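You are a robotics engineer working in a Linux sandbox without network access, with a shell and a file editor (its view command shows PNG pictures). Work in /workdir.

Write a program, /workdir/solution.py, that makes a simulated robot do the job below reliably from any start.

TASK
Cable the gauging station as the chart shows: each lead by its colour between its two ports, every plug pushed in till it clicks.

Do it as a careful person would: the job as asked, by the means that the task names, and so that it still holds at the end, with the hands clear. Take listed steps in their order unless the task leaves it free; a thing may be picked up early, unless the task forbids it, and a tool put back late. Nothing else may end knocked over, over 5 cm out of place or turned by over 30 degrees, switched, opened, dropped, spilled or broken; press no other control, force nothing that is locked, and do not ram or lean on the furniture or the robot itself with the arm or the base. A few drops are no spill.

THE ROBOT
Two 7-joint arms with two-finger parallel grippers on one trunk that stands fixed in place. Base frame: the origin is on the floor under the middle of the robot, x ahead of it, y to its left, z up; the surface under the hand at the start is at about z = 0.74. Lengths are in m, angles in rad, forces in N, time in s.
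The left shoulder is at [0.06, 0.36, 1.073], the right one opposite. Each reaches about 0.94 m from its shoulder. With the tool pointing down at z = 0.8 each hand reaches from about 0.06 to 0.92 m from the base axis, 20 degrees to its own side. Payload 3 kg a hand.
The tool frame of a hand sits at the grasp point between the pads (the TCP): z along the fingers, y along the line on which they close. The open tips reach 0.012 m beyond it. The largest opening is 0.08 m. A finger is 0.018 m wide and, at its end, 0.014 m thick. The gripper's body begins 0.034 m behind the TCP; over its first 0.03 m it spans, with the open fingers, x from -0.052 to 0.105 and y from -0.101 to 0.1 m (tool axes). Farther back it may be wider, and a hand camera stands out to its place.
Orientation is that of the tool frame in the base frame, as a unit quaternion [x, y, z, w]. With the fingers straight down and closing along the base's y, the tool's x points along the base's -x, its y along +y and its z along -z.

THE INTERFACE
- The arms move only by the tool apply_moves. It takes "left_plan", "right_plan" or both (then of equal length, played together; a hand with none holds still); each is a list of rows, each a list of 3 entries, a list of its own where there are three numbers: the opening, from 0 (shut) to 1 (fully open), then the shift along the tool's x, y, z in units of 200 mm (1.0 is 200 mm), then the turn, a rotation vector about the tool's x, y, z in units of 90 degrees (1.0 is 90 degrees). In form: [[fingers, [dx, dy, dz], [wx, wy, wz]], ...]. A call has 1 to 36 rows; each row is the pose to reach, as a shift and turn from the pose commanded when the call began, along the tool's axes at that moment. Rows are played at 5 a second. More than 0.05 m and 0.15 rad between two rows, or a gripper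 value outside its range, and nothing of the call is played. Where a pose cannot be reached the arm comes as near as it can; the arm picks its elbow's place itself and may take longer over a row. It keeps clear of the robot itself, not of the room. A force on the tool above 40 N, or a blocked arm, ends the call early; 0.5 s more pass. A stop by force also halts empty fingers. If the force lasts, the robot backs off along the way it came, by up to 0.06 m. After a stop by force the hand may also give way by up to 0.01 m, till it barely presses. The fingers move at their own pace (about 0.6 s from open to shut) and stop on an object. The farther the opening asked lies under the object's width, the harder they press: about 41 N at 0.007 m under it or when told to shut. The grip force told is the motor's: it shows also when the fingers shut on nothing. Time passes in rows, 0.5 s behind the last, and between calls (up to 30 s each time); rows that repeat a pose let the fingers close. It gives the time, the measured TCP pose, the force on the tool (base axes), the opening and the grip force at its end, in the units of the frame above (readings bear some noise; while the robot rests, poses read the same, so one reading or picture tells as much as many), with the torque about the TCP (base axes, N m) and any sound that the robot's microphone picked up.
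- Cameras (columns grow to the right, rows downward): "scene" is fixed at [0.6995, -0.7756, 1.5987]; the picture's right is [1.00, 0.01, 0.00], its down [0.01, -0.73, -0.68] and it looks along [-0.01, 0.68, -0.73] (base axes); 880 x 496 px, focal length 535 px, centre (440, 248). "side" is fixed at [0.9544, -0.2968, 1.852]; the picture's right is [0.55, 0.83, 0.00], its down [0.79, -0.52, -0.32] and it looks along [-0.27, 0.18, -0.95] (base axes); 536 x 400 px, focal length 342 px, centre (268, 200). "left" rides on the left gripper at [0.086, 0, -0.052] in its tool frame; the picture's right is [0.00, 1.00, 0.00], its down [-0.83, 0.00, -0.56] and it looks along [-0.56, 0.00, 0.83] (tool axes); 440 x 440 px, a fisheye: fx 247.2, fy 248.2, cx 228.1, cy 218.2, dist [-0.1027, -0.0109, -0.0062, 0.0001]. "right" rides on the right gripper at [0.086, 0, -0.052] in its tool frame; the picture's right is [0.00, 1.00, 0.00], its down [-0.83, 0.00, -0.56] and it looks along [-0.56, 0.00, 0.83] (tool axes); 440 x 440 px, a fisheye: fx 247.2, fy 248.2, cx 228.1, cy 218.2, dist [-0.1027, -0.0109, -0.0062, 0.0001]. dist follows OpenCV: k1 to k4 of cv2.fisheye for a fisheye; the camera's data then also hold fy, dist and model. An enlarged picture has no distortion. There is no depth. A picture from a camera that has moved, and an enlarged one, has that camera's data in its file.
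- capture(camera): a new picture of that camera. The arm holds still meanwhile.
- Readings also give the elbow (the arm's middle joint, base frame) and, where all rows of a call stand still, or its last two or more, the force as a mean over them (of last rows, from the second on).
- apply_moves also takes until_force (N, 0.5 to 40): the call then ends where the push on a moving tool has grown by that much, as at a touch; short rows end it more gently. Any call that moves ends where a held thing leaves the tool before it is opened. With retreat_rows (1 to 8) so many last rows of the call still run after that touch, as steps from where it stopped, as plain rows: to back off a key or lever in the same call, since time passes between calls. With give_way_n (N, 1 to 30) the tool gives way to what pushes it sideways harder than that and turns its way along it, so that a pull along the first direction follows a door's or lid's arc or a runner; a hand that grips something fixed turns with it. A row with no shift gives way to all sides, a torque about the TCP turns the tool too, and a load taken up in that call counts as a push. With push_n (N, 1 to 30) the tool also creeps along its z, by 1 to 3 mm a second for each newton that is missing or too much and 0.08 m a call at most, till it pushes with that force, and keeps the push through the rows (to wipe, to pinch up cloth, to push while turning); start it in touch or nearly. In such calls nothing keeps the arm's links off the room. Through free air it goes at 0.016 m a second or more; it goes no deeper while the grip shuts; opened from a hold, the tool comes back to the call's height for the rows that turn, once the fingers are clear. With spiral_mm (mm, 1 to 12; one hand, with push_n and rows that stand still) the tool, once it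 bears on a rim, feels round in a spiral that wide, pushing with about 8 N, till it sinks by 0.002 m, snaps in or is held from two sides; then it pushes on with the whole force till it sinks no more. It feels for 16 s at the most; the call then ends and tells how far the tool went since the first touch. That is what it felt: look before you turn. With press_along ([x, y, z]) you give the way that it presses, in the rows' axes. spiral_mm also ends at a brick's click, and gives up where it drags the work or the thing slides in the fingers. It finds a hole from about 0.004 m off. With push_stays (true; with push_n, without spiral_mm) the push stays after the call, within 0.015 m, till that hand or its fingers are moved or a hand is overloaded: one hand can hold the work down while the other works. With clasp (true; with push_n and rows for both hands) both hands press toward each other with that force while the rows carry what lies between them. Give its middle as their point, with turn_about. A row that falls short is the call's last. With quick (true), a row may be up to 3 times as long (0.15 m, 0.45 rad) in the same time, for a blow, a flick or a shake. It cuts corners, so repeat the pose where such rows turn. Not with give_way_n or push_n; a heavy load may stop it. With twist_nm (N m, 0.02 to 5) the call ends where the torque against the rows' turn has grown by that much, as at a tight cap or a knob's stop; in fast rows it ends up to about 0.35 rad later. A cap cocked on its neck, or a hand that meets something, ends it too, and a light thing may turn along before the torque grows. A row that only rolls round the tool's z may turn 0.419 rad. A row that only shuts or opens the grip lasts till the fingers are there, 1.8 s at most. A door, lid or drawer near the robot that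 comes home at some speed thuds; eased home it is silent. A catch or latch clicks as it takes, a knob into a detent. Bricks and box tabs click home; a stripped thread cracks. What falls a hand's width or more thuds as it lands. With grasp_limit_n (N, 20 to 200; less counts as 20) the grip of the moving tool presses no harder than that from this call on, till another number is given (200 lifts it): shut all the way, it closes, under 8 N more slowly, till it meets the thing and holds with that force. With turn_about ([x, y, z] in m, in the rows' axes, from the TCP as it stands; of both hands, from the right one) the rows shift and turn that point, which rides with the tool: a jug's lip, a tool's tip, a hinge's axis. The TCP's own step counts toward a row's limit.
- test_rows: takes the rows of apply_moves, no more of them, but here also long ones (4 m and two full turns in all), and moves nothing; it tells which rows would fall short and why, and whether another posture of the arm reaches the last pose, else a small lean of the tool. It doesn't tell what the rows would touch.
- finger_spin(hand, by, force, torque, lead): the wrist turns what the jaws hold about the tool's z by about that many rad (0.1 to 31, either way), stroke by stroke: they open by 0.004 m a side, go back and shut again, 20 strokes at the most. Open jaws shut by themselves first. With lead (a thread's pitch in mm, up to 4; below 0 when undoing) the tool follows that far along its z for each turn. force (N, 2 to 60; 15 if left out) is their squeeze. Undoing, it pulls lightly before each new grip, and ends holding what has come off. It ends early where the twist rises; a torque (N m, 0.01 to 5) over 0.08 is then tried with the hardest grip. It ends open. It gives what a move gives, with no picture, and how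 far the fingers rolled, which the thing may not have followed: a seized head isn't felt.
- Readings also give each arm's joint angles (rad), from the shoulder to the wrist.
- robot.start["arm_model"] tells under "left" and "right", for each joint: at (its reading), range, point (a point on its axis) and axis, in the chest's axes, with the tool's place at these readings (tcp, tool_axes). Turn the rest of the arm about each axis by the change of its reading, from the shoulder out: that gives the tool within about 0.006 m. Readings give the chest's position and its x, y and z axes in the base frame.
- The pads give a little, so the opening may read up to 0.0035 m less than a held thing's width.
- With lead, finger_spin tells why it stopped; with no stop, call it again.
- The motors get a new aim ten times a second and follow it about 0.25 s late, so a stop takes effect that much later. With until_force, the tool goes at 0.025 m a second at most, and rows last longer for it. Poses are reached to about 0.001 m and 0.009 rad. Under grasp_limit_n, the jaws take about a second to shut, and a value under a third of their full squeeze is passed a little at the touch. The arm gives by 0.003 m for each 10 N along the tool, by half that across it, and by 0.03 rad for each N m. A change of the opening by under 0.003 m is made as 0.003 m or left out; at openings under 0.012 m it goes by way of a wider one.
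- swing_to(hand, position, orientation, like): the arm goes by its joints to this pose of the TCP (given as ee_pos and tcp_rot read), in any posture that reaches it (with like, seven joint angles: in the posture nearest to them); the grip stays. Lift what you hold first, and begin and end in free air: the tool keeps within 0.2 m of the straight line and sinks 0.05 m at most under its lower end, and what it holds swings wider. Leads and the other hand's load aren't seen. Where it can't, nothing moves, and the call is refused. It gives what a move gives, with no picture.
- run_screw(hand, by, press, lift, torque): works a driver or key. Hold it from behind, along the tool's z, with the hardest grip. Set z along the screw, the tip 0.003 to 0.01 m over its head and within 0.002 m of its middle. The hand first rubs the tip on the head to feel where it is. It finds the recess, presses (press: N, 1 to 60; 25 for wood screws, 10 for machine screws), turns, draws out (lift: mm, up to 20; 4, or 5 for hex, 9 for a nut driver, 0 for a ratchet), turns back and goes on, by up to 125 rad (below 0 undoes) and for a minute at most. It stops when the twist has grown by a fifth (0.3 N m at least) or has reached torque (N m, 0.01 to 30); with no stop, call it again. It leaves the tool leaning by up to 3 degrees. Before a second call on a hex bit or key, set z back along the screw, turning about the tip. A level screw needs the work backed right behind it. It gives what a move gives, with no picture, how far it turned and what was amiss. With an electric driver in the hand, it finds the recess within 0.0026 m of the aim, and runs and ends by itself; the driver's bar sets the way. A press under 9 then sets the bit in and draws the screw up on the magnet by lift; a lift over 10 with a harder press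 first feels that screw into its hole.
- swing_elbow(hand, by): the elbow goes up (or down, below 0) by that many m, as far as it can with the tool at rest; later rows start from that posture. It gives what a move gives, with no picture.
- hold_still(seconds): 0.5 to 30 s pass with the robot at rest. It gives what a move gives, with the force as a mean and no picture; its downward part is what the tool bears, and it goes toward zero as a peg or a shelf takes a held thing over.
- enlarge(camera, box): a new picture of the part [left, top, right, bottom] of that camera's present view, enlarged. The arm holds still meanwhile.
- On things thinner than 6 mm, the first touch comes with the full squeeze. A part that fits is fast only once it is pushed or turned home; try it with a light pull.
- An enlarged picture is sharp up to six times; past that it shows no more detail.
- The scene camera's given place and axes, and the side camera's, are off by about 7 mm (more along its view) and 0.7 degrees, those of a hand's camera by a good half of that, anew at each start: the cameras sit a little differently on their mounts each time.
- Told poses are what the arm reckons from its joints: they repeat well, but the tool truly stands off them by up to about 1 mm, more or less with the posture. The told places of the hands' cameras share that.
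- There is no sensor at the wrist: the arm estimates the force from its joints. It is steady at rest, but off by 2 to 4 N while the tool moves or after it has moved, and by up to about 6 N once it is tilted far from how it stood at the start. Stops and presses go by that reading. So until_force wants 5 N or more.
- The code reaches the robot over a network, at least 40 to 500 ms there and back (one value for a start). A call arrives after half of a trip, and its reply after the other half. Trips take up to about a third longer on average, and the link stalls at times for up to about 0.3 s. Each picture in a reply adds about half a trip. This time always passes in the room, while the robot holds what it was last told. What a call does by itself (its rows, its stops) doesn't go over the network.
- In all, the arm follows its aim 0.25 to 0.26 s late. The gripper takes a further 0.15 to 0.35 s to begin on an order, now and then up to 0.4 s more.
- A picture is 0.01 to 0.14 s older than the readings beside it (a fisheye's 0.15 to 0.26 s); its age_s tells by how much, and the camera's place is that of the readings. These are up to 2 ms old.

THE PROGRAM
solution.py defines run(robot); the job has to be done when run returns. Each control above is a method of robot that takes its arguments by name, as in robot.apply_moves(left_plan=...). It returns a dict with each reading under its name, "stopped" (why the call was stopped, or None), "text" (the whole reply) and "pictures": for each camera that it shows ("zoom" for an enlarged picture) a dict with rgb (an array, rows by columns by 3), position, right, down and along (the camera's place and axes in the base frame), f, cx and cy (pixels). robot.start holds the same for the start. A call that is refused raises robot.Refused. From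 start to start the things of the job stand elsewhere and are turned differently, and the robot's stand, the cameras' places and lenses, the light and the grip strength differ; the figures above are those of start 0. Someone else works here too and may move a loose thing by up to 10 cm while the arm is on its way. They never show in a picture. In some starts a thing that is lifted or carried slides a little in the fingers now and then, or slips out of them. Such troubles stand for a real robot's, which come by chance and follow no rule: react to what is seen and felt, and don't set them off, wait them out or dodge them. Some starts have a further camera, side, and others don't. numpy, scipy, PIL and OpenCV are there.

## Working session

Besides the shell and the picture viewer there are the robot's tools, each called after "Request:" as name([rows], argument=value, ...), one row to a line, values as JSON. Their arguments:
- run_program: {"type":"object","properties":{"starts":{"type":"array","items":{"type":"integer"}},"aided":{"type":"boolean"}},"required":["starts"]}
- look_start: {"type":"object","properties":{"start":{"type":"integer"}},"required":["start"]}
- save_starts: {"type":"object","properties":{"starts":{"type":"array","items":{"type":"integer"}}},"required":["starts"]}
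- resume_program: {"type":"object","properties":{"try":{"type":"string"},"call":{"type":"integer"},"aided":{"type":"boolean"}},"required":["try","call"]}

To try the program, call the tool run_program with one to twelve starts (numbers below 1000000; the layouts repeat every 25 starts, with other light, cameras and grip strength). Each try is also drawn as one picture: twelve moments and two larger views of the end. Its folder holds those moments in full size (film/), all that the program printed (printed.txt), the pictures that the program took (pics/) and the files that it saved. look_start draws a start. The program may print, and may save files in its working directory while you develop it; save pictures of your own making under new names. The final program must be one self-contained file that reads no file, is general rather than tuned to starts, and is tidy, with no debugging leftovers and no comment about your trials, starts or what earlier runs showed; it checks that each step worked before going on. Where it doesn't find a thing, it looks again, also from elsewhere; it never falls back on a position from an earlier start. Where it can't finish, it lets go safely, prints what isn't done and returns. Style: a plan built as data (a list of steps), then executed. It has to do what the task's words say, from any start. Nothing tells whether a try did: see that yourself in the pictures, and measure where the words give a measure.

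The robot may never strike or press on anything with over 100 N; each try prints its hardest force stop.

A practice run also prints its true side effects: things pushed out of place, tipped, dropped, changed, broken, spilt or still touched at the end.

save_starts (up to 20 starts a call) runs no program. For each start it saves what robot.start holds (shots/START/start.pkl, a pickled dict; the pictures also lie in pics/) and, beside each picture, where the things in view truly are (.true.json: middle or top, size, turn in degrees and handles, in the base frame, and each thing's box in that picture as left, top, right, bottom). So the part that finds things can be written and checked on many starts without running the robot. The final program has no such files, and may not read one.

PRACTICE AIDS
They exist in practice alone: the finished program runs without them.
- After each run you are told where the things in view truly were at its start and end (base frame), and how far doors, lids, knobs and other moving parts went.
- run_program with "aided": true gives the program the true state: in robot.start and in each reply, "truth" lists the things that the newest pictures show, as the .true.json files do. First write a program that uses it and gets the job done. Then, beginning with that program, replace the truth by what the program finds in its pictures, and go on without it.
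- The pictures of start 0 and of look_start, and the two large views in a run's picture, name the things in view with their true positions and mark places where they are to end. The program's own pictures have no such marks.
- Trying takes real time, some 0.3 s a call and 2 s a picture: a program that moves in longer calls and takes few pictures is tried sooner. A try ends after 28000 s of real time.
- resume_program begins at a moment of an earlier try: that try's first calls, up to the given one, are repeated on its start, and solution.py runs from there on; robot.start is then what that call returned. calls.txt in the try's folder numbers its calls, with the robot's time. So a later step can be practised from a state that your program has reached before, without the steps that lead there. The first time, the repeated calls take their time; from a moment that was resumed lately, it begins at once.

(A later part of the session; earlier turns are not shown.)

View /workdir/v/a.png

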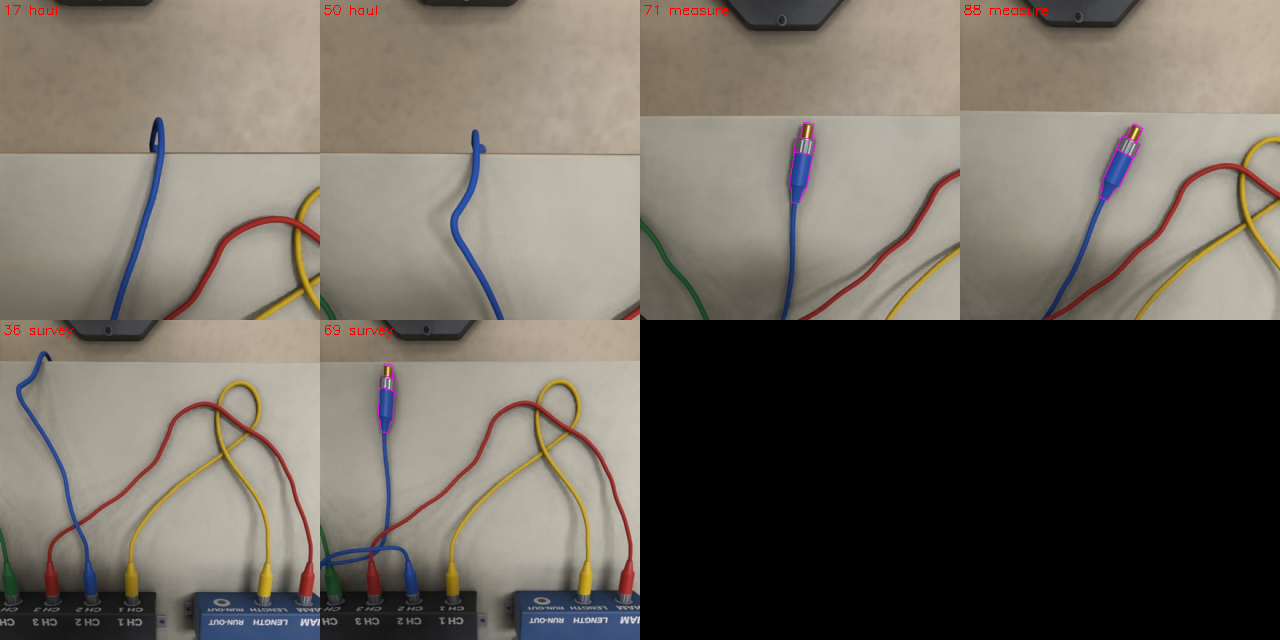

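```bash
cd /workdir && ls -la . src && cat build.sh && wc -l src/*.py
```

```text
.:
total 11560
drwxr-xr-x  9 agent agent     4096 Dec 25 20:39 .
drwxr-xr-x 22 root  root      4096 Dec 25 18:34 ..
drwxr-xr-x  2 agent agent     4096 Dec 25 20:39 __pycache__
-rw-r--r--  1 agent agent      938 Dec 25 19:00 a.py
-rwxr-xr-x  1 agent agent      148 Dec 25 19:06 build.sh
-rw-r--r--  1 agent agent 11623672 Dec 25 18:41 cal0.pkl
-rw-r--r--  1 agent agent     4585 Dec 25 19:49 dev.py
-rw-r--r--  1 agent agent     1167 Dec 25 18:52 dev_collect.py
-rw-r--r--  1 agent agent     5562 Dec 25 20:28 dev_log.py
-rw-r--r--  1 agent agent      111 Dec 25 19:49 ed.py
-rw-r--r--  1 agent agent     1470 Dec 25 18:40 lib0.py
-rw-r--r--  1 agent agent     1477 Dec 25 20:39 mkresume.py
-rw-r--r--  1 agent agent      714 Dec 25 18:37 mont.py
drwxr-xr-x  2 agent agent     4096 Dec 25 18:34 pics
drwxr-xr-x 41 agent agent     4096 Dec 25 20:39 runs
drwxr-xr-x 27 agent agent     4096 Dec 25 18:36 shots
-rw-r--r--  1 agent agent      638 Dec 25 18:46 showlog.py
-rw-r--r--  1 agent agent    75676 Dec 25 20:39 solution.py
drwxr-xr-x  2 agent agent     4096 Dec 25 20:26 src
drwxr-xr-x  3 agent agent     4096 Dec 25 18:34 start0
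-rw-r--r--  1 agent agent     1329 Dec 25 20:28 summ.py
-rw-r--r--  1 agent agent      980 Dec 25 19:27 t1.py
-rw-r--r--  1 agent agent     1098 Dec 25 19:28 t2.py
-rw-r--r--  1 agent agent     2001 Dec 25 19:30 t3.py
-rw-r--r--  1 agent agent     1366 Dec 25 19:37 t4.py
-rw-r--r--  1 agent agent      608 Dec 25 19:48 t5.py
-rw-r--r--  1 agent agent     1392 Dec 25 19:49 t6.py
-rw-r--r--  1 agent agent      155 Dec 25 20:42 t7.py
-rw-r--r--  1 agent agent      983 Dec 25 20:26 t8.py
-rw-r--r--  1 agent agent      801 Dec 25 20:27 t9.py
-rw-r--r--  1 agent agent      622 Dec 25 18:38 tile.py
-rw-r--r--  1 agent agent      459 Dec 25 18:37 tr.py
drwxr-xr-x  2 agent agent     4096 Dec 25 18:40 v

src:
total 88
drwxr-xr-x 2 agent agent  4096 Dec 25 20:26 .
drwxr-xr-x 9 agent agent  4096 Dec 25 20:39 ..
-rw-r--r-- 1 agent agent  3272 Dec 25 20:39 10_base.py
-rw-r--r-- 1 agent agent  3354 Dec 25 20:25 15_shapes.py
-rw-r--r-- 1 agent agent  6343 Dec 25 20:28 20_arm.py
-rw-r--r-- 1 agent agent  5720 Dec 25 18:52 30_station.py
-rw-r--r-- 1 agent agent 10851 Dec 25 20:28 40_plugs.py
-rw-r--r-- 1 agent agent  5716 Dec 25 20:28 45_chart.py
-rw-r--r-- 1 agent agent  9816 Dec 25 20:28 50_grips.py
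-rw-r--r-- 1 agent agent 23461 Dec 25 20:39 70_job.py
#!/bin/bash
cd /workdir; cat src/*.py ${1:+$1} > solution.py; python -m py_compile solution.py && python -m pyflakes solution.py 2>/dev/null | head
   96 src/10_base.py
   76 src/15_shapes.py
  134 src/20_arm.py
  111 src/30_station.py
  221 src/40_plugs.py
  104 src/45_chart.py
  179 src/50_grips.py
  469 src/70_job.py
 1390 total
```

```bash
cd /workdir && cat src/70_job.py
```

```text
# ------------------------------------------------------------------------------------------------- the job

Step = namedtuple("Step", "colour port")
Task = namedtuple("Task", "cost action arm plug port")

CARRY_HEIGHT, CLEAR_OF_BOXES, SAG = 0.075, -0.115, 0.0006
HELD_OPENING, ANY_HOLD = (0.0115, 0.0158), (0.0012, 0.019)


def shade(plug, port):
    """How much a cord that runs from this port would be in the way of the plug."""
    return np.exp(-((plug.centre[1] - PORTS[port]) / 0.045) ** 2) * (1.0 + 3.0 * ramp(plug.centre[0], -0.13, -0.09))


def fenced_in(plug, ends):
    """How surely a cord between two ends, given by their y, would run over the plug or shut it in."""
    beyond = max(min(ends) - plug.centre[1], plug.centre[1] - max(ends))
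    return ramp(beyond, 0.02, -0.02) * ramp(plug.centre[0], -0.17, -0.11)


def apart_from(plug, plugs):
    return [other for other in plugs if np.linalg.norm(other.centre - plug.centre) > 0.01]


class Job:
    def __init__(self, robot):
        self.arms = {hand: Arm(robot, hand, self.listen) for hand in SIDES}
        self.arm = None
        self.plan = []
        self.seated, self.doubtful, self.pushes = {}, [], dict.fromkeys(PORTS, 0)
        self.sights, self.loose = [], []
        self.setbacks, self.misses, self.shifts = [], [], dict.fromkeys(COLOURS, 0)
        self.clicked = self.popped = False

    def listen(self, sounds):
        self.clicked |= "snap" in sounds
        self.popped |= "pop" in sounds

    # Getting about

    def rise(self, arm):
        """Takes the hand up and away from the boxes."""
        pose = arm.pose
        if pose.p[2] < 0.08:
            arm.move(pose.shifted((0.085 - pose.p[2]) * Z), step=0.008)
        if pose.p[2] < 0.15:
            arm.stay(FULL_OPENING, rows=2)
            arm.move(Pose(np.array([min(pose.p[0], -0.09), pose.p[1], 0.17]), pose.r), step=0.02)

    def park(self, arm):
        if not arm.parked:
            self.rise(arm)
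            aside = arm.station.inverse() @ Pose(np.array([0.42, arm.side * 0.5, 1.08]), attitude())
            if not arm.move(aside):
                arm.swing(aside)
            arm.parked = True

    def use(self, arm):
        for other in self.arms.values():
            if other is not arm:
                self.park(other)
        self.arm = arm
        return arm

    def locate(self, hand):
        find_station(self.use(self.arms[hand]))

    # Looking

    def make_plan(self, hand):
        wiring = read_chart(self.use(self.arms[hand]))
        self.plan = [Step(colour, port) for colour, ports in wiring.items() for port in ports]

    def sight(self, view):
        return Sight(view, self.arm, [seated_plug(colour, port) for port, colour in self.seated.items()])

    def look_down(self, target, height, radius):
        self.rise(self.arm)
        self.arm.go(self.arm.pose_over(target, height), opening=FULL_OPENING, rest=2)
        return self.arm.look(target, radius)

    def missing(self, colour):
        return 2 - list(self.seated.values()).count(colour)

    def spot(self, sight):
        """The loose plugs in a sight, each with its score."""
        return [found for colour in COLOURS if self.missing(colour) for found in spot_plugs(sight, colour)]

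    def survey(self):
        """Finds the loose plugs, from more places while some are missing. Gives each with its best sight."""
        self.sights, found = [], []
        for x, y in [(-0.14, 0.13), (-0.14, -0.13), (-0.16, 0.33), (-0.16, -0.3), (-0.26, 0.12), (-0.26, -0.12), (-0.07, 0.0)]:
            self.sights.append(self.sight(self.look_down(np.array([x, self.arm.side * y, 0.0]), 0.34, 0.19)))
            found += [(score - 0.02 * self.setbacks_at(plug), plug, self.sights[-1]) for score, plug in self.spot(self.sights[-1])]
            kept, self.loose = [], []
            for score, plug, sight in sorted(found, key=lambda item: -item[0]):
                wanted = sum(other.colour == plug.colour for other in self.loose) < self.missing(plug.colour)
                if wanted and len(apart_from(plug, self.loose)) == len(self.loose):
                    kept.append((score, plug, sight))
                    self.loose.append(plug)
            if sum(score > 0.62 for score, _, _ in kept) == len(self.plan):
                break
        return [(plug, sight) for _, plug, sight in kept]

    def measure(self, plug, radius):
        """Looks at the plug from above. Gives it as measured, the sight, and the other plugs there."""
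        sight = self.sight(self.look_down(plug.centre, 0.25, radius))
        found = [other for _, other in self.spot(sight)]
        same = [other for other in found if other.colour == plug.colour and np.linalg.norm(other.centre - plug.centre) < 0.018]
        plug = fit_lying([sight], same[0] if same else plug)
        if not same and agreement(sight, plug)[0] < 0.55:
            raise Failed("the plug has moved")
        return plug, sight, apart_from(plug, found)

    def inspect(self):
        """Looks at the seated plugs. One that is gone goes back on the plan; one that stands out is pushed home."""
        self.park(self.arm)
        self.popped = False
        standing_out = []
        for hand, first, last in [("left", 0, 3), ("left", 3, 6), ("right", 6, 8), ("right", 8, 10)]:
            ports = list(PORTS)[first:last]
            if self.seated.keys().isdisjoint(ports):
                continue
            middle = np.mean([port_point(port) for port in ports], axis=0) - 0.03 * X
            arm = self.use(self.arms[hand])
            sight = Sight(self.look_down(middle, 0.24, 0.085), arm, boxes=[])
            for port in filter(self.seated.get, ports):
                seated = seated_plug(self.seated[port], port)
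                plug = fit_seated(sight, seated)
                out = seated.centre[0] - plug.centre[0]
                bare = ring_match(sight.view, port_point(port), 0.003, 0.003, 0.0004)[0].max() > 0.85
                if bare or out < -0.006 or agreement(sight, plug)[0] < 0.35:
                    self.plan.append(Step(self.seated.pop(port), port))
                elif out > 0.0003 + 0.001 * self.pushes[port]:
                    standing_out.append((plug, port))
        self.doubtful = [port for _, port in standing_out]
        for plug, port in standing_out:
            self.pushes[port] += 1
            self.attempt(Task(0.0, self.push_again, self.arm, plug, port))

    # Deciding what comes next

    def setbacks_at(self, plug):
        return sum(other.colour == plug.colour and np.linalg.norm(other.centre - plug.centre) < 0.03 for other in self.setbacks)

    def tolerance(self, plug):
        """The cost up to which a grip counts as good. It grows each time that making room has been tried."""
        return 1.7 + 0.5 * self.shifts[plug.colour]

    def harm(self, plug, port):
        """How much this plug, once in the port, would hinder the rest. An inner port pushes its twin to the edge."""
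        others = apart_from(plug, self.loose)
        twins = [other for other in others if other.colour == plug.colour]
        ends = [PORTS[name] for name, colour in self.seated.items() if colour == plug.colour]
        ends += [PORTS[port]] + [twin.centre[1] for twin in twins]
        return (sum(shade(other, port) + 1.5 * fenced_in(other, ends) * (other.colour != plug.colour) for other in others)
                + sum(1.5 + 4.0 * ramp(twin.centre[0], -0.12, -0.2) for twin in twins if port in READOUT_PORTS))

    def tasks_for(self, plug, sight):
        """What can be done with this plug: plugging it in where its grip is good enough, else making room for it."""
        ports = [step.port for step in self.plan if step.colour == plug.colour]
        others = apart_from(plug, self.loose)
        clutter = Clutter(sight, plug, self.misses)
        ranked = firm_grips(plug, clutter)
        worry = 0.8 * self.setbacks_at(plug)
        tasks, good = [], False
        for arm, port in product(self.arms.values(), ports):
            choice = choose_grip(arm, ranked, others, self.seated, port)
            if choice:
                poor = choice[0] + worry > self.tolerance(plug)
                good |= not poor
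                tasks.append(Task(choice[0] + worry + self.harm(plug, port) + 3.0 * poor, self.plug_in, arm, plug, port))
        for arm in [] if good else self.arms.values():
            if plug.centre[0] > -0.075 and sweep_pose(arm, plug, self.seated, self.misses):
                in_lane = any(abs(other.centre[1] - plug.centre[1]) < 0.05 and -0.125 < other.centre[0] < plug.centre[0]
                              for other in others)
                tasks.append(Task(1.5 + 2.5 * in_lane + 1.5 * worry, self.sweep, arm, plug, None))
            choice = choose_grip(arm, loose_grips(sight, plug, clutter), others, self.seated)
            if choice:
                tasks.append(Task(2.5 + choice[0] + worry, self.shift, arm, plug, None))
        return tasks

    def rescues(self, colour):
        """Ways to haul in a lead that runs over the bench's edge while one of its plugs is nowhere to be seen."""
        if sum(plug.colour == colour for plug in self.loose) >= self.missing(colour):
            return []
        tasks = []
        for sight in self.sights:
            ends = edge_crossings(sight, colour)
            for end, arm in product(ends, self.arms.values()):
                choice = choose_grip(arm, edge_grips(sight, end, self.misses), self.loose, self.seated)
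                if choice:
                    in_loop = any(0.0 < np.linalg.norm(other.centre - end.centre) < 0.08 for other in ends)
                    tasks.append(Task(6.0 + choice[0] + 2.0 * in_loop + self.setbacks_at(end), self.haul, arm, end, None))
        return tasks

    def next_task(self):
        """The task that is easiest now and leaves the least in the way of the rest."""
        def cost(task):
            urgency = (0.3 * sum(shade(task.plug, step.port) for step in self.plan)
                       + 6.0 * ramp(task.plug.centre[0] - BENCH_EDGE, 0.09, 0.0) ** 2
                       + 2.0 * ramp(task.plug.centre[0], -0.09, -0.05))
            return task.cost - urgency + 0.4 * (task.arm is not self.arm)

        tasks = [task for plug, sight in self.survey() for task in self.tasks_for(plug, sight)]
        tasks += [task for colour in COLOURS for task in self.rescues(colour)]
        if not tasks:
            self.use(next(arm for arm in self.arms.values() if arm is not self.arm))
            raise Failed("no loose plug is within reach")
        return min(tasks, key=cost)

    def free_spot(self, plug):
        """The hand's pose that lays the held plug down where the bench is clear."""
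        arm, pose = self.arm, self.arm.pose
        spots = [Plug(plug.colour, np.array([x, plug.centre[1] + by, AXIS_HEIGHT + 0.0015]), yaw, plug.tilt)
                 for x, by, yaw in product(np.arange(-0.2, -0.11, 0.02), np.arange(-0.14, 0.15, 0.02), (-1.1, -0.5, 0.0, 0.5, 1.1))]
        along, across = np.mgrid[-0.04:0.04:0.003, -0.032:0.033:0.003].reshape(2, -1)
        points = np.array([spot.at(along, across) for spot in spots])
        crowding = np.min([np.where(sight.shows(points), sight.view.sample(sight.anything, points), 1.0)
                           for sight in self.sights], axis=0).mean(axis=1)
        anchors = [port_point(port) - 0.05 * X for port, colour in self.seated.items() if colour == plug.colour]

        def cost(index):
            spot = spots[index]
            return (12 * crowding[index] + 2 * np.linalg.norm(spot.centre - plug.centre) + 0.2 * abs(spot.yaw)
                    + 0.15 * abs(wrap(spot.yaw - plug.yaw)) + 3 * max(abs(spot.centre[1]) - 0.12, 0.0) + self.setbacks_at(spot)
                    + sum(20 * max(np.linalg.norm(spot.at(TAIL) - anchor) - 0.3, 0.0) for anchor in anchors))

        for index in sorted(range(len(spots)), key=cost):
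            goal = level_pose(*spots[index].centre, spots[index].yaw) @ level_pose(*plug.centre, plug.yaw).inverse() @ pose
            if goal.p[0] > BENCH_EDGE + 0.03 and arm.reaches(goal) and hand_fits(goal, 0.026, self.seated):
                return goal
        return Pose(np.array([min(pose.p[0], CLEAR_OF_BOXES), pose.p[1], 0.016]), pose.r)

    # Handling a plug

    def hover(self, pose):
        """Brings the open hand over a pose near the bench."""
        above = pose @ level_pose(0.0, 0.0, -0.05, 0.0)
        self.arm.go(Pose(np.array([min(above.p[0], -0.09), above.p[1], 0.15]), above.r))
        self.arm.go(above, step=0.02, rest=2)

    def lower(self, pose):
        """Goes down to the pose, or till the fingers touch. True if they came within 4 mm of it."""
        if self.arm.move(pose @ level_pose(0.0, 0.0, -0.012, 0.0), step=0.003, until_force=7):
            self.arm.move(pose, step=0.0011, until_force=6)
        return np.linalg.norm(self.arm.pose.p - pose.p) < 0.004

    def grasp(self, place, grip, openings=HELD_OPENING):
        arm = self.arm
        arm.stay(grip.opening)
        self.lower(grip.pose(place))
        self.misses.append(place.at(grip.along))
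        if arm.pose.inverse().apply(place.at(grip.along))[2] > FINGER_END + max(0.004 - place.centre[2], 0.0):
            raise Failed("the fingers met something")
        arm.stay(0.0, rows=4)
        self.check_hold(*openings)
        self.misses.pop()

    def check_hold(self, least, most):
        if not least < self.arm.read("opening") < most:
            raise Failed("the fingers don't hold the plug")

    def carry(self, *goals):
        self.arm.go(*goals, step=0.005, until_force=12)
        self.check_hold(*ANY_HOLD)

    def lay_down(self, plug):
        arm = self.arm
        goal = self.free_spot(plug)
        height = max(arm.pose.p[2], goal.p[2] + 0.04)
        self.carry(*[Pose(np.array([x, y, height]), turn) for x, y, turn in [
            (*arm.pose.p[:2], arm.pose.r), (min(arm.pose.p[0], CLEAR_OF_BOXES), arm.pose.p[1], arm.pose.r), (*goal.p[:2], goal.r)]])
        self.lower(goal)
        arm.stay(arm.read("opening") + 0.01)

    def sweep(self, plug, _):
        """Draws a plug that lies too near the boxes away from them."""
        arm = self.arm
        plug = self.measure(plug, 0.085)[0]
        pose = sweep_pose(arm, plug, self.seated, self.misses)
        if pose is None:
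            raise Failed("no room behind the plug")
        end = -0.092 - 0.025 * min(self.shifts[plug.colour], 2)
        self.misses.append(pose.p)
        arm.stay(0.002)
        self.hover(pose)
        arm.go(pose.shifted(0.03 * Z), step=0.004, until_force=8)
        arm.move(pose, step=0.0015, until_force=6)
        start = arm.pose.shifted(0.001 * Z)
        arm.move(start, start.shifted((end - start.p[0]) * X + 0.002 * Z), step=0.004, until_force=18)
        arm.move(arm.pose.shifted(0.004 * X + 0.004 * Z))

    def shift(self, plug, _):
        """Pulls a plug out from among others and lays it down in the clear."""
        arm = self.arm
        plug, sight, others = self.measure(plug, 0.13)
        choice = choose_grip(arm, loose_grips(sight, plug, Clutter(sight, plug, self.misses)), others, self.seated)
        if not choice:
            raise Failed("no room for the fingers")
        _, place, grip = choice
        self.hover(grip.pose(place))
        self.grasp(place, grip, ANY_HOLD)
        ahead = (place.centre - plug.centre) @ plug.axis > -0.008
        self.draw_out(plug.axis if ahead else -heading(place.yaw) * np.sign(place.axis @ (plug.centre - place.centre)), 0.05)
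        self.lay_down(plug.moved(arm.pose @ grip.pose(place).inverse()))

    def haul(self, end, _):
        """Takes a cord where it leaves the bench, lifts what hangs there over the edge, and lays it along the bench."""
        arm = self.arm
        sight = self.sight(self.look_down(end.at(TAIL), 0.25, 0.1))
        ends = [other for other in edge_crossings(sight, end.colour) if np.linalg.norm(other.centre - end.centre) < 0.02]
        choice = ends and choose_grip(arm, edge_grips(sight, ends[0], self.misses), self.loose, self.seated)
        if not choice:
            raise Failed("the cord has moved")
        _, place, grip = choice
        self.hover(grip.pose(place))
        self.grasp(place, grip, ANY_HOLD)
        y = next((PORTS[port] for port, colour in self.seated.items() if colour == end.colour), place.centre[1])
        turned = attitude(-arm.side * 1.4)
        arm.move(arm.pose.shifted([0.03, 0.0, 0.02]), Pose(np.array([-0.12, y, 0.15]), attitude()),
                 Pose(np.array([-0.03, y, 0.215]), attitude(pitch=0.2)), step=0.005, until_force=9)
        self.carry(Pose(np.array([-0.09, y - arm.side * 0.06, 0.2]), turned),
                   Pose(np.array([-0.11, y - arm.side * 0.15, 0.07]), turned))
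        self.let_go()

    def draw_out(self, direction, distance):
        """Slides what the hand holds along the bench, out from under any cord, as far as there is room."""
        for length in np.arange(distance, 0.0, -0.01):
            goal = self.arm.pose.shifted(length * direction * [1, 1, 0] + 0.003 * Z)
            if goal.p[0] > BENCH_EDGE + 0.03 and self.arm.reaches(goal) and hand_fits(goal, 0.014, self.seated):
                return self.carry(goal)

    def plug_in(self, plug, port):
        arm = self.arm
        rough, top, others = self.measure(plug, 0.085)
        clutter = Clutter(top, rough, self.misses)
        choice = choose_grip(arm, firm_grips(rough, clutter), others, self.seated, port)
        if not choice or choice[0] > self.tolerance(plug) + 0.4 + 0.8 * self.setbacks_at(plug):
            raise Failed("no room for the fingers")
        grip = choice[2]
        self.hover(grip.pose(rough))
        near = self.sight(arm.look(rough.centre, 0.055))
        plug = fit_lying([top, near], rough)
        if min(agreement(near, plug)[0] / 0.7, agreement(top, plug)[0] / 0.85) < agreement(top, rough)[0]:
            raise Failed("the plug has moved")
        self.grasp(plug, grip)
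        grasped = arm.pose
        if any(clutter.at(rough, along, grip.opening)[2] > 0.4 for along in (0.014, 0.024)):
            self.draw_out(-plug.axis, 0.04)
        lifted = arm.pose.shifted(0.035 * Z)
        self.carry(lifted, Pose(np.array([min(lifted.p[0], CLEAR_OF_BOXES), lifted.p[1], CARRY_HEIGHT]), lifted.r))
        self.insert(plug.moved(arm.pose @ grasped.inverse()), port)

    def insert(self, plug, port):
        """Takes the held plug to the port and pushes it in till it clicks."""
        arm = self.arm
        lean = port_lean(arm, arm.pose, plug, port, self.seated) or 0.0
        for force, spiral in [(20, 4), (26, 7)]:
            before = arm.pose
            self.carry(pose_at_port(before, plug, port, lean).shifted([-0.105, 0.0, 0.025]))
            arm.stay(0.0, rows=2)
            self.check_hold(*HELD_OPENING)
            before, plug = arm.pose, plug.moved(arm.pose @ before.inverse())
            plug = fit_held(Sight(arm.look(plug.centre, 0.04), arm, boxes=[], vividness=0.25), plug, before)
            seat = pose_at_port(before, plug, port, lean).shifted(SAG * Z)
            self.carry(seat.shifted([-0.033, 0.0, 0.012]), seat.shifted(-0.027 * X))
            self.clicked = False
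            arm.move(seat.shifted(-0.0155 * X), step=0.0015, until_force=6)
            self.push_home(force, spiral)
            if self.clicked:
                self.seated[port] = plug.colour
                self.plan.remove(Step(plug.colour, port))
                self.doubtful = list(self.seated)
                arm.stay(0.026)
                return
            arm.go(arm.pose.shifted(-0.03 * X), step=0.002)
            plug = plug.moved(arm.pose @ before.inverse())
        self.lay_down(plug)
        raise Failed("the plug did not click")

    def push_home(self, force, spiral):
        self.check_hold(*HELD_OPENING)
        self.arm.stay(0.0, push_n=force, spiral_mm=spiral, press_along=self.arm.pose.r.inv().apply(X).tolist())

    def push_again(self, plug, port):
        """Takes a plug that a tug on its cord has drawn out a little, and pushes it home."""
        grips = [(0.0, plug, Grip(-0.008, lean, 0.0, 0.026, 0.0)) for lean in np.radians([0, 5, -5, 10, -10, 14, -14])]
        for arm in sorted(self.arms.values(), key=lambda arm: -arm.side * (PORTS[port] + 0.02)):
            choice = choose_grip(arm, grips, [], self.seated.keys() - {port})
            if choice:
                self.rise(self.use(arm))
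                self.hover(choice[2].pose(plug))
                self.grasp(plug, choice[2])
                self.push_home(24, 1)
                arm.stay(0.026)
                return
        raise Failed("the port is out of reach")

    def let_go(self):
        """Lowers what the hand may still hold to the bench, and opens it."""
        arm = self.arm
        if arm.opening == 0.0:
            if arm.read("opening") > 0.0012 and arm.pose.p[2] > 0.025:
                pose = arm.pose
                arm.move(pose.shifted(min(CLEAR_OF_BOXES - pose.p[0], 0.0) * X), step=0.005, until_force=12)
                self.lower(arm.pose.shifted((0.018 - arm.pose.p[2]) * Z))
            arm.stay(max(arm.read("opening") + 0.01, 0.02))

    # Working through the plan

    def attempt(self, task):
        try:
            self.use(task.arm)
            task.action(task.plug, task.port)
            if task.port is None:
                self.shifts[task.plug.colour] += 1
                self.setbacks.append(task.plug)
        except Failed as failure:
            print(f"Trying again: {failure}.")
            self.setbacks.append(task.plug)
            self.let_go()

    def connect(self, patience):
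        """Works off the plan, and gives up after so many tries in a row that seat no plug."""
        idle, fewest = 0, len(self.plan)
        while self.plan or self.doubtful or self.popped:
            if idle > patience:
                raise Failed("too many tries have failed")
            try:
                if self.popped or not self.plan:
                    self.inspect()
                else:
                    self.attempt(self.next_task())
            except Failed as failure:
                print(f"Trying again: {failure}.")
                self.park(self.arm)
            idle, fewest = (0, len(self.plan)) if len(self.plan) < fewest else (idle + 1, fewest)

    def withdraw(self):
        """Lets go and takes both hands clear of the station."""
        for arm in sorted(self.arms.values(), key=lambda arm: arm is not self.arm):
            self.arm = arm
            try:
                self.let_go()
                self.park(arm)
            except Failed as failure:
                print(f"Not done: clearing the {arm.hand} hand, as {failure}.")


STAGES = [("finding the ports with the right hand", Job.locate, "right"),
          ("reading the chart", Job.make_plan, "right"),
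          ("finding the ports with the left hand", Job.locate, "left"),
          ("connecting the leads", Job.connect, 24)]


def run(robot):
    job = Job(robot)
    for name, stage, argument in STAGES:
        try:
            stage(job, argument)
        except Failed as failure:
            print(f"Not done: {name}, as {failure}.")
            break
    job.withdraw()
    for step in job.plan:
        print(f"Not done: the {step.colour} lead is not in {step.port}.")
    if job.doubtful:
        print(f"Not checked: whether the plugs in {', '.join(job.doubtful)} are still fully home.")
```

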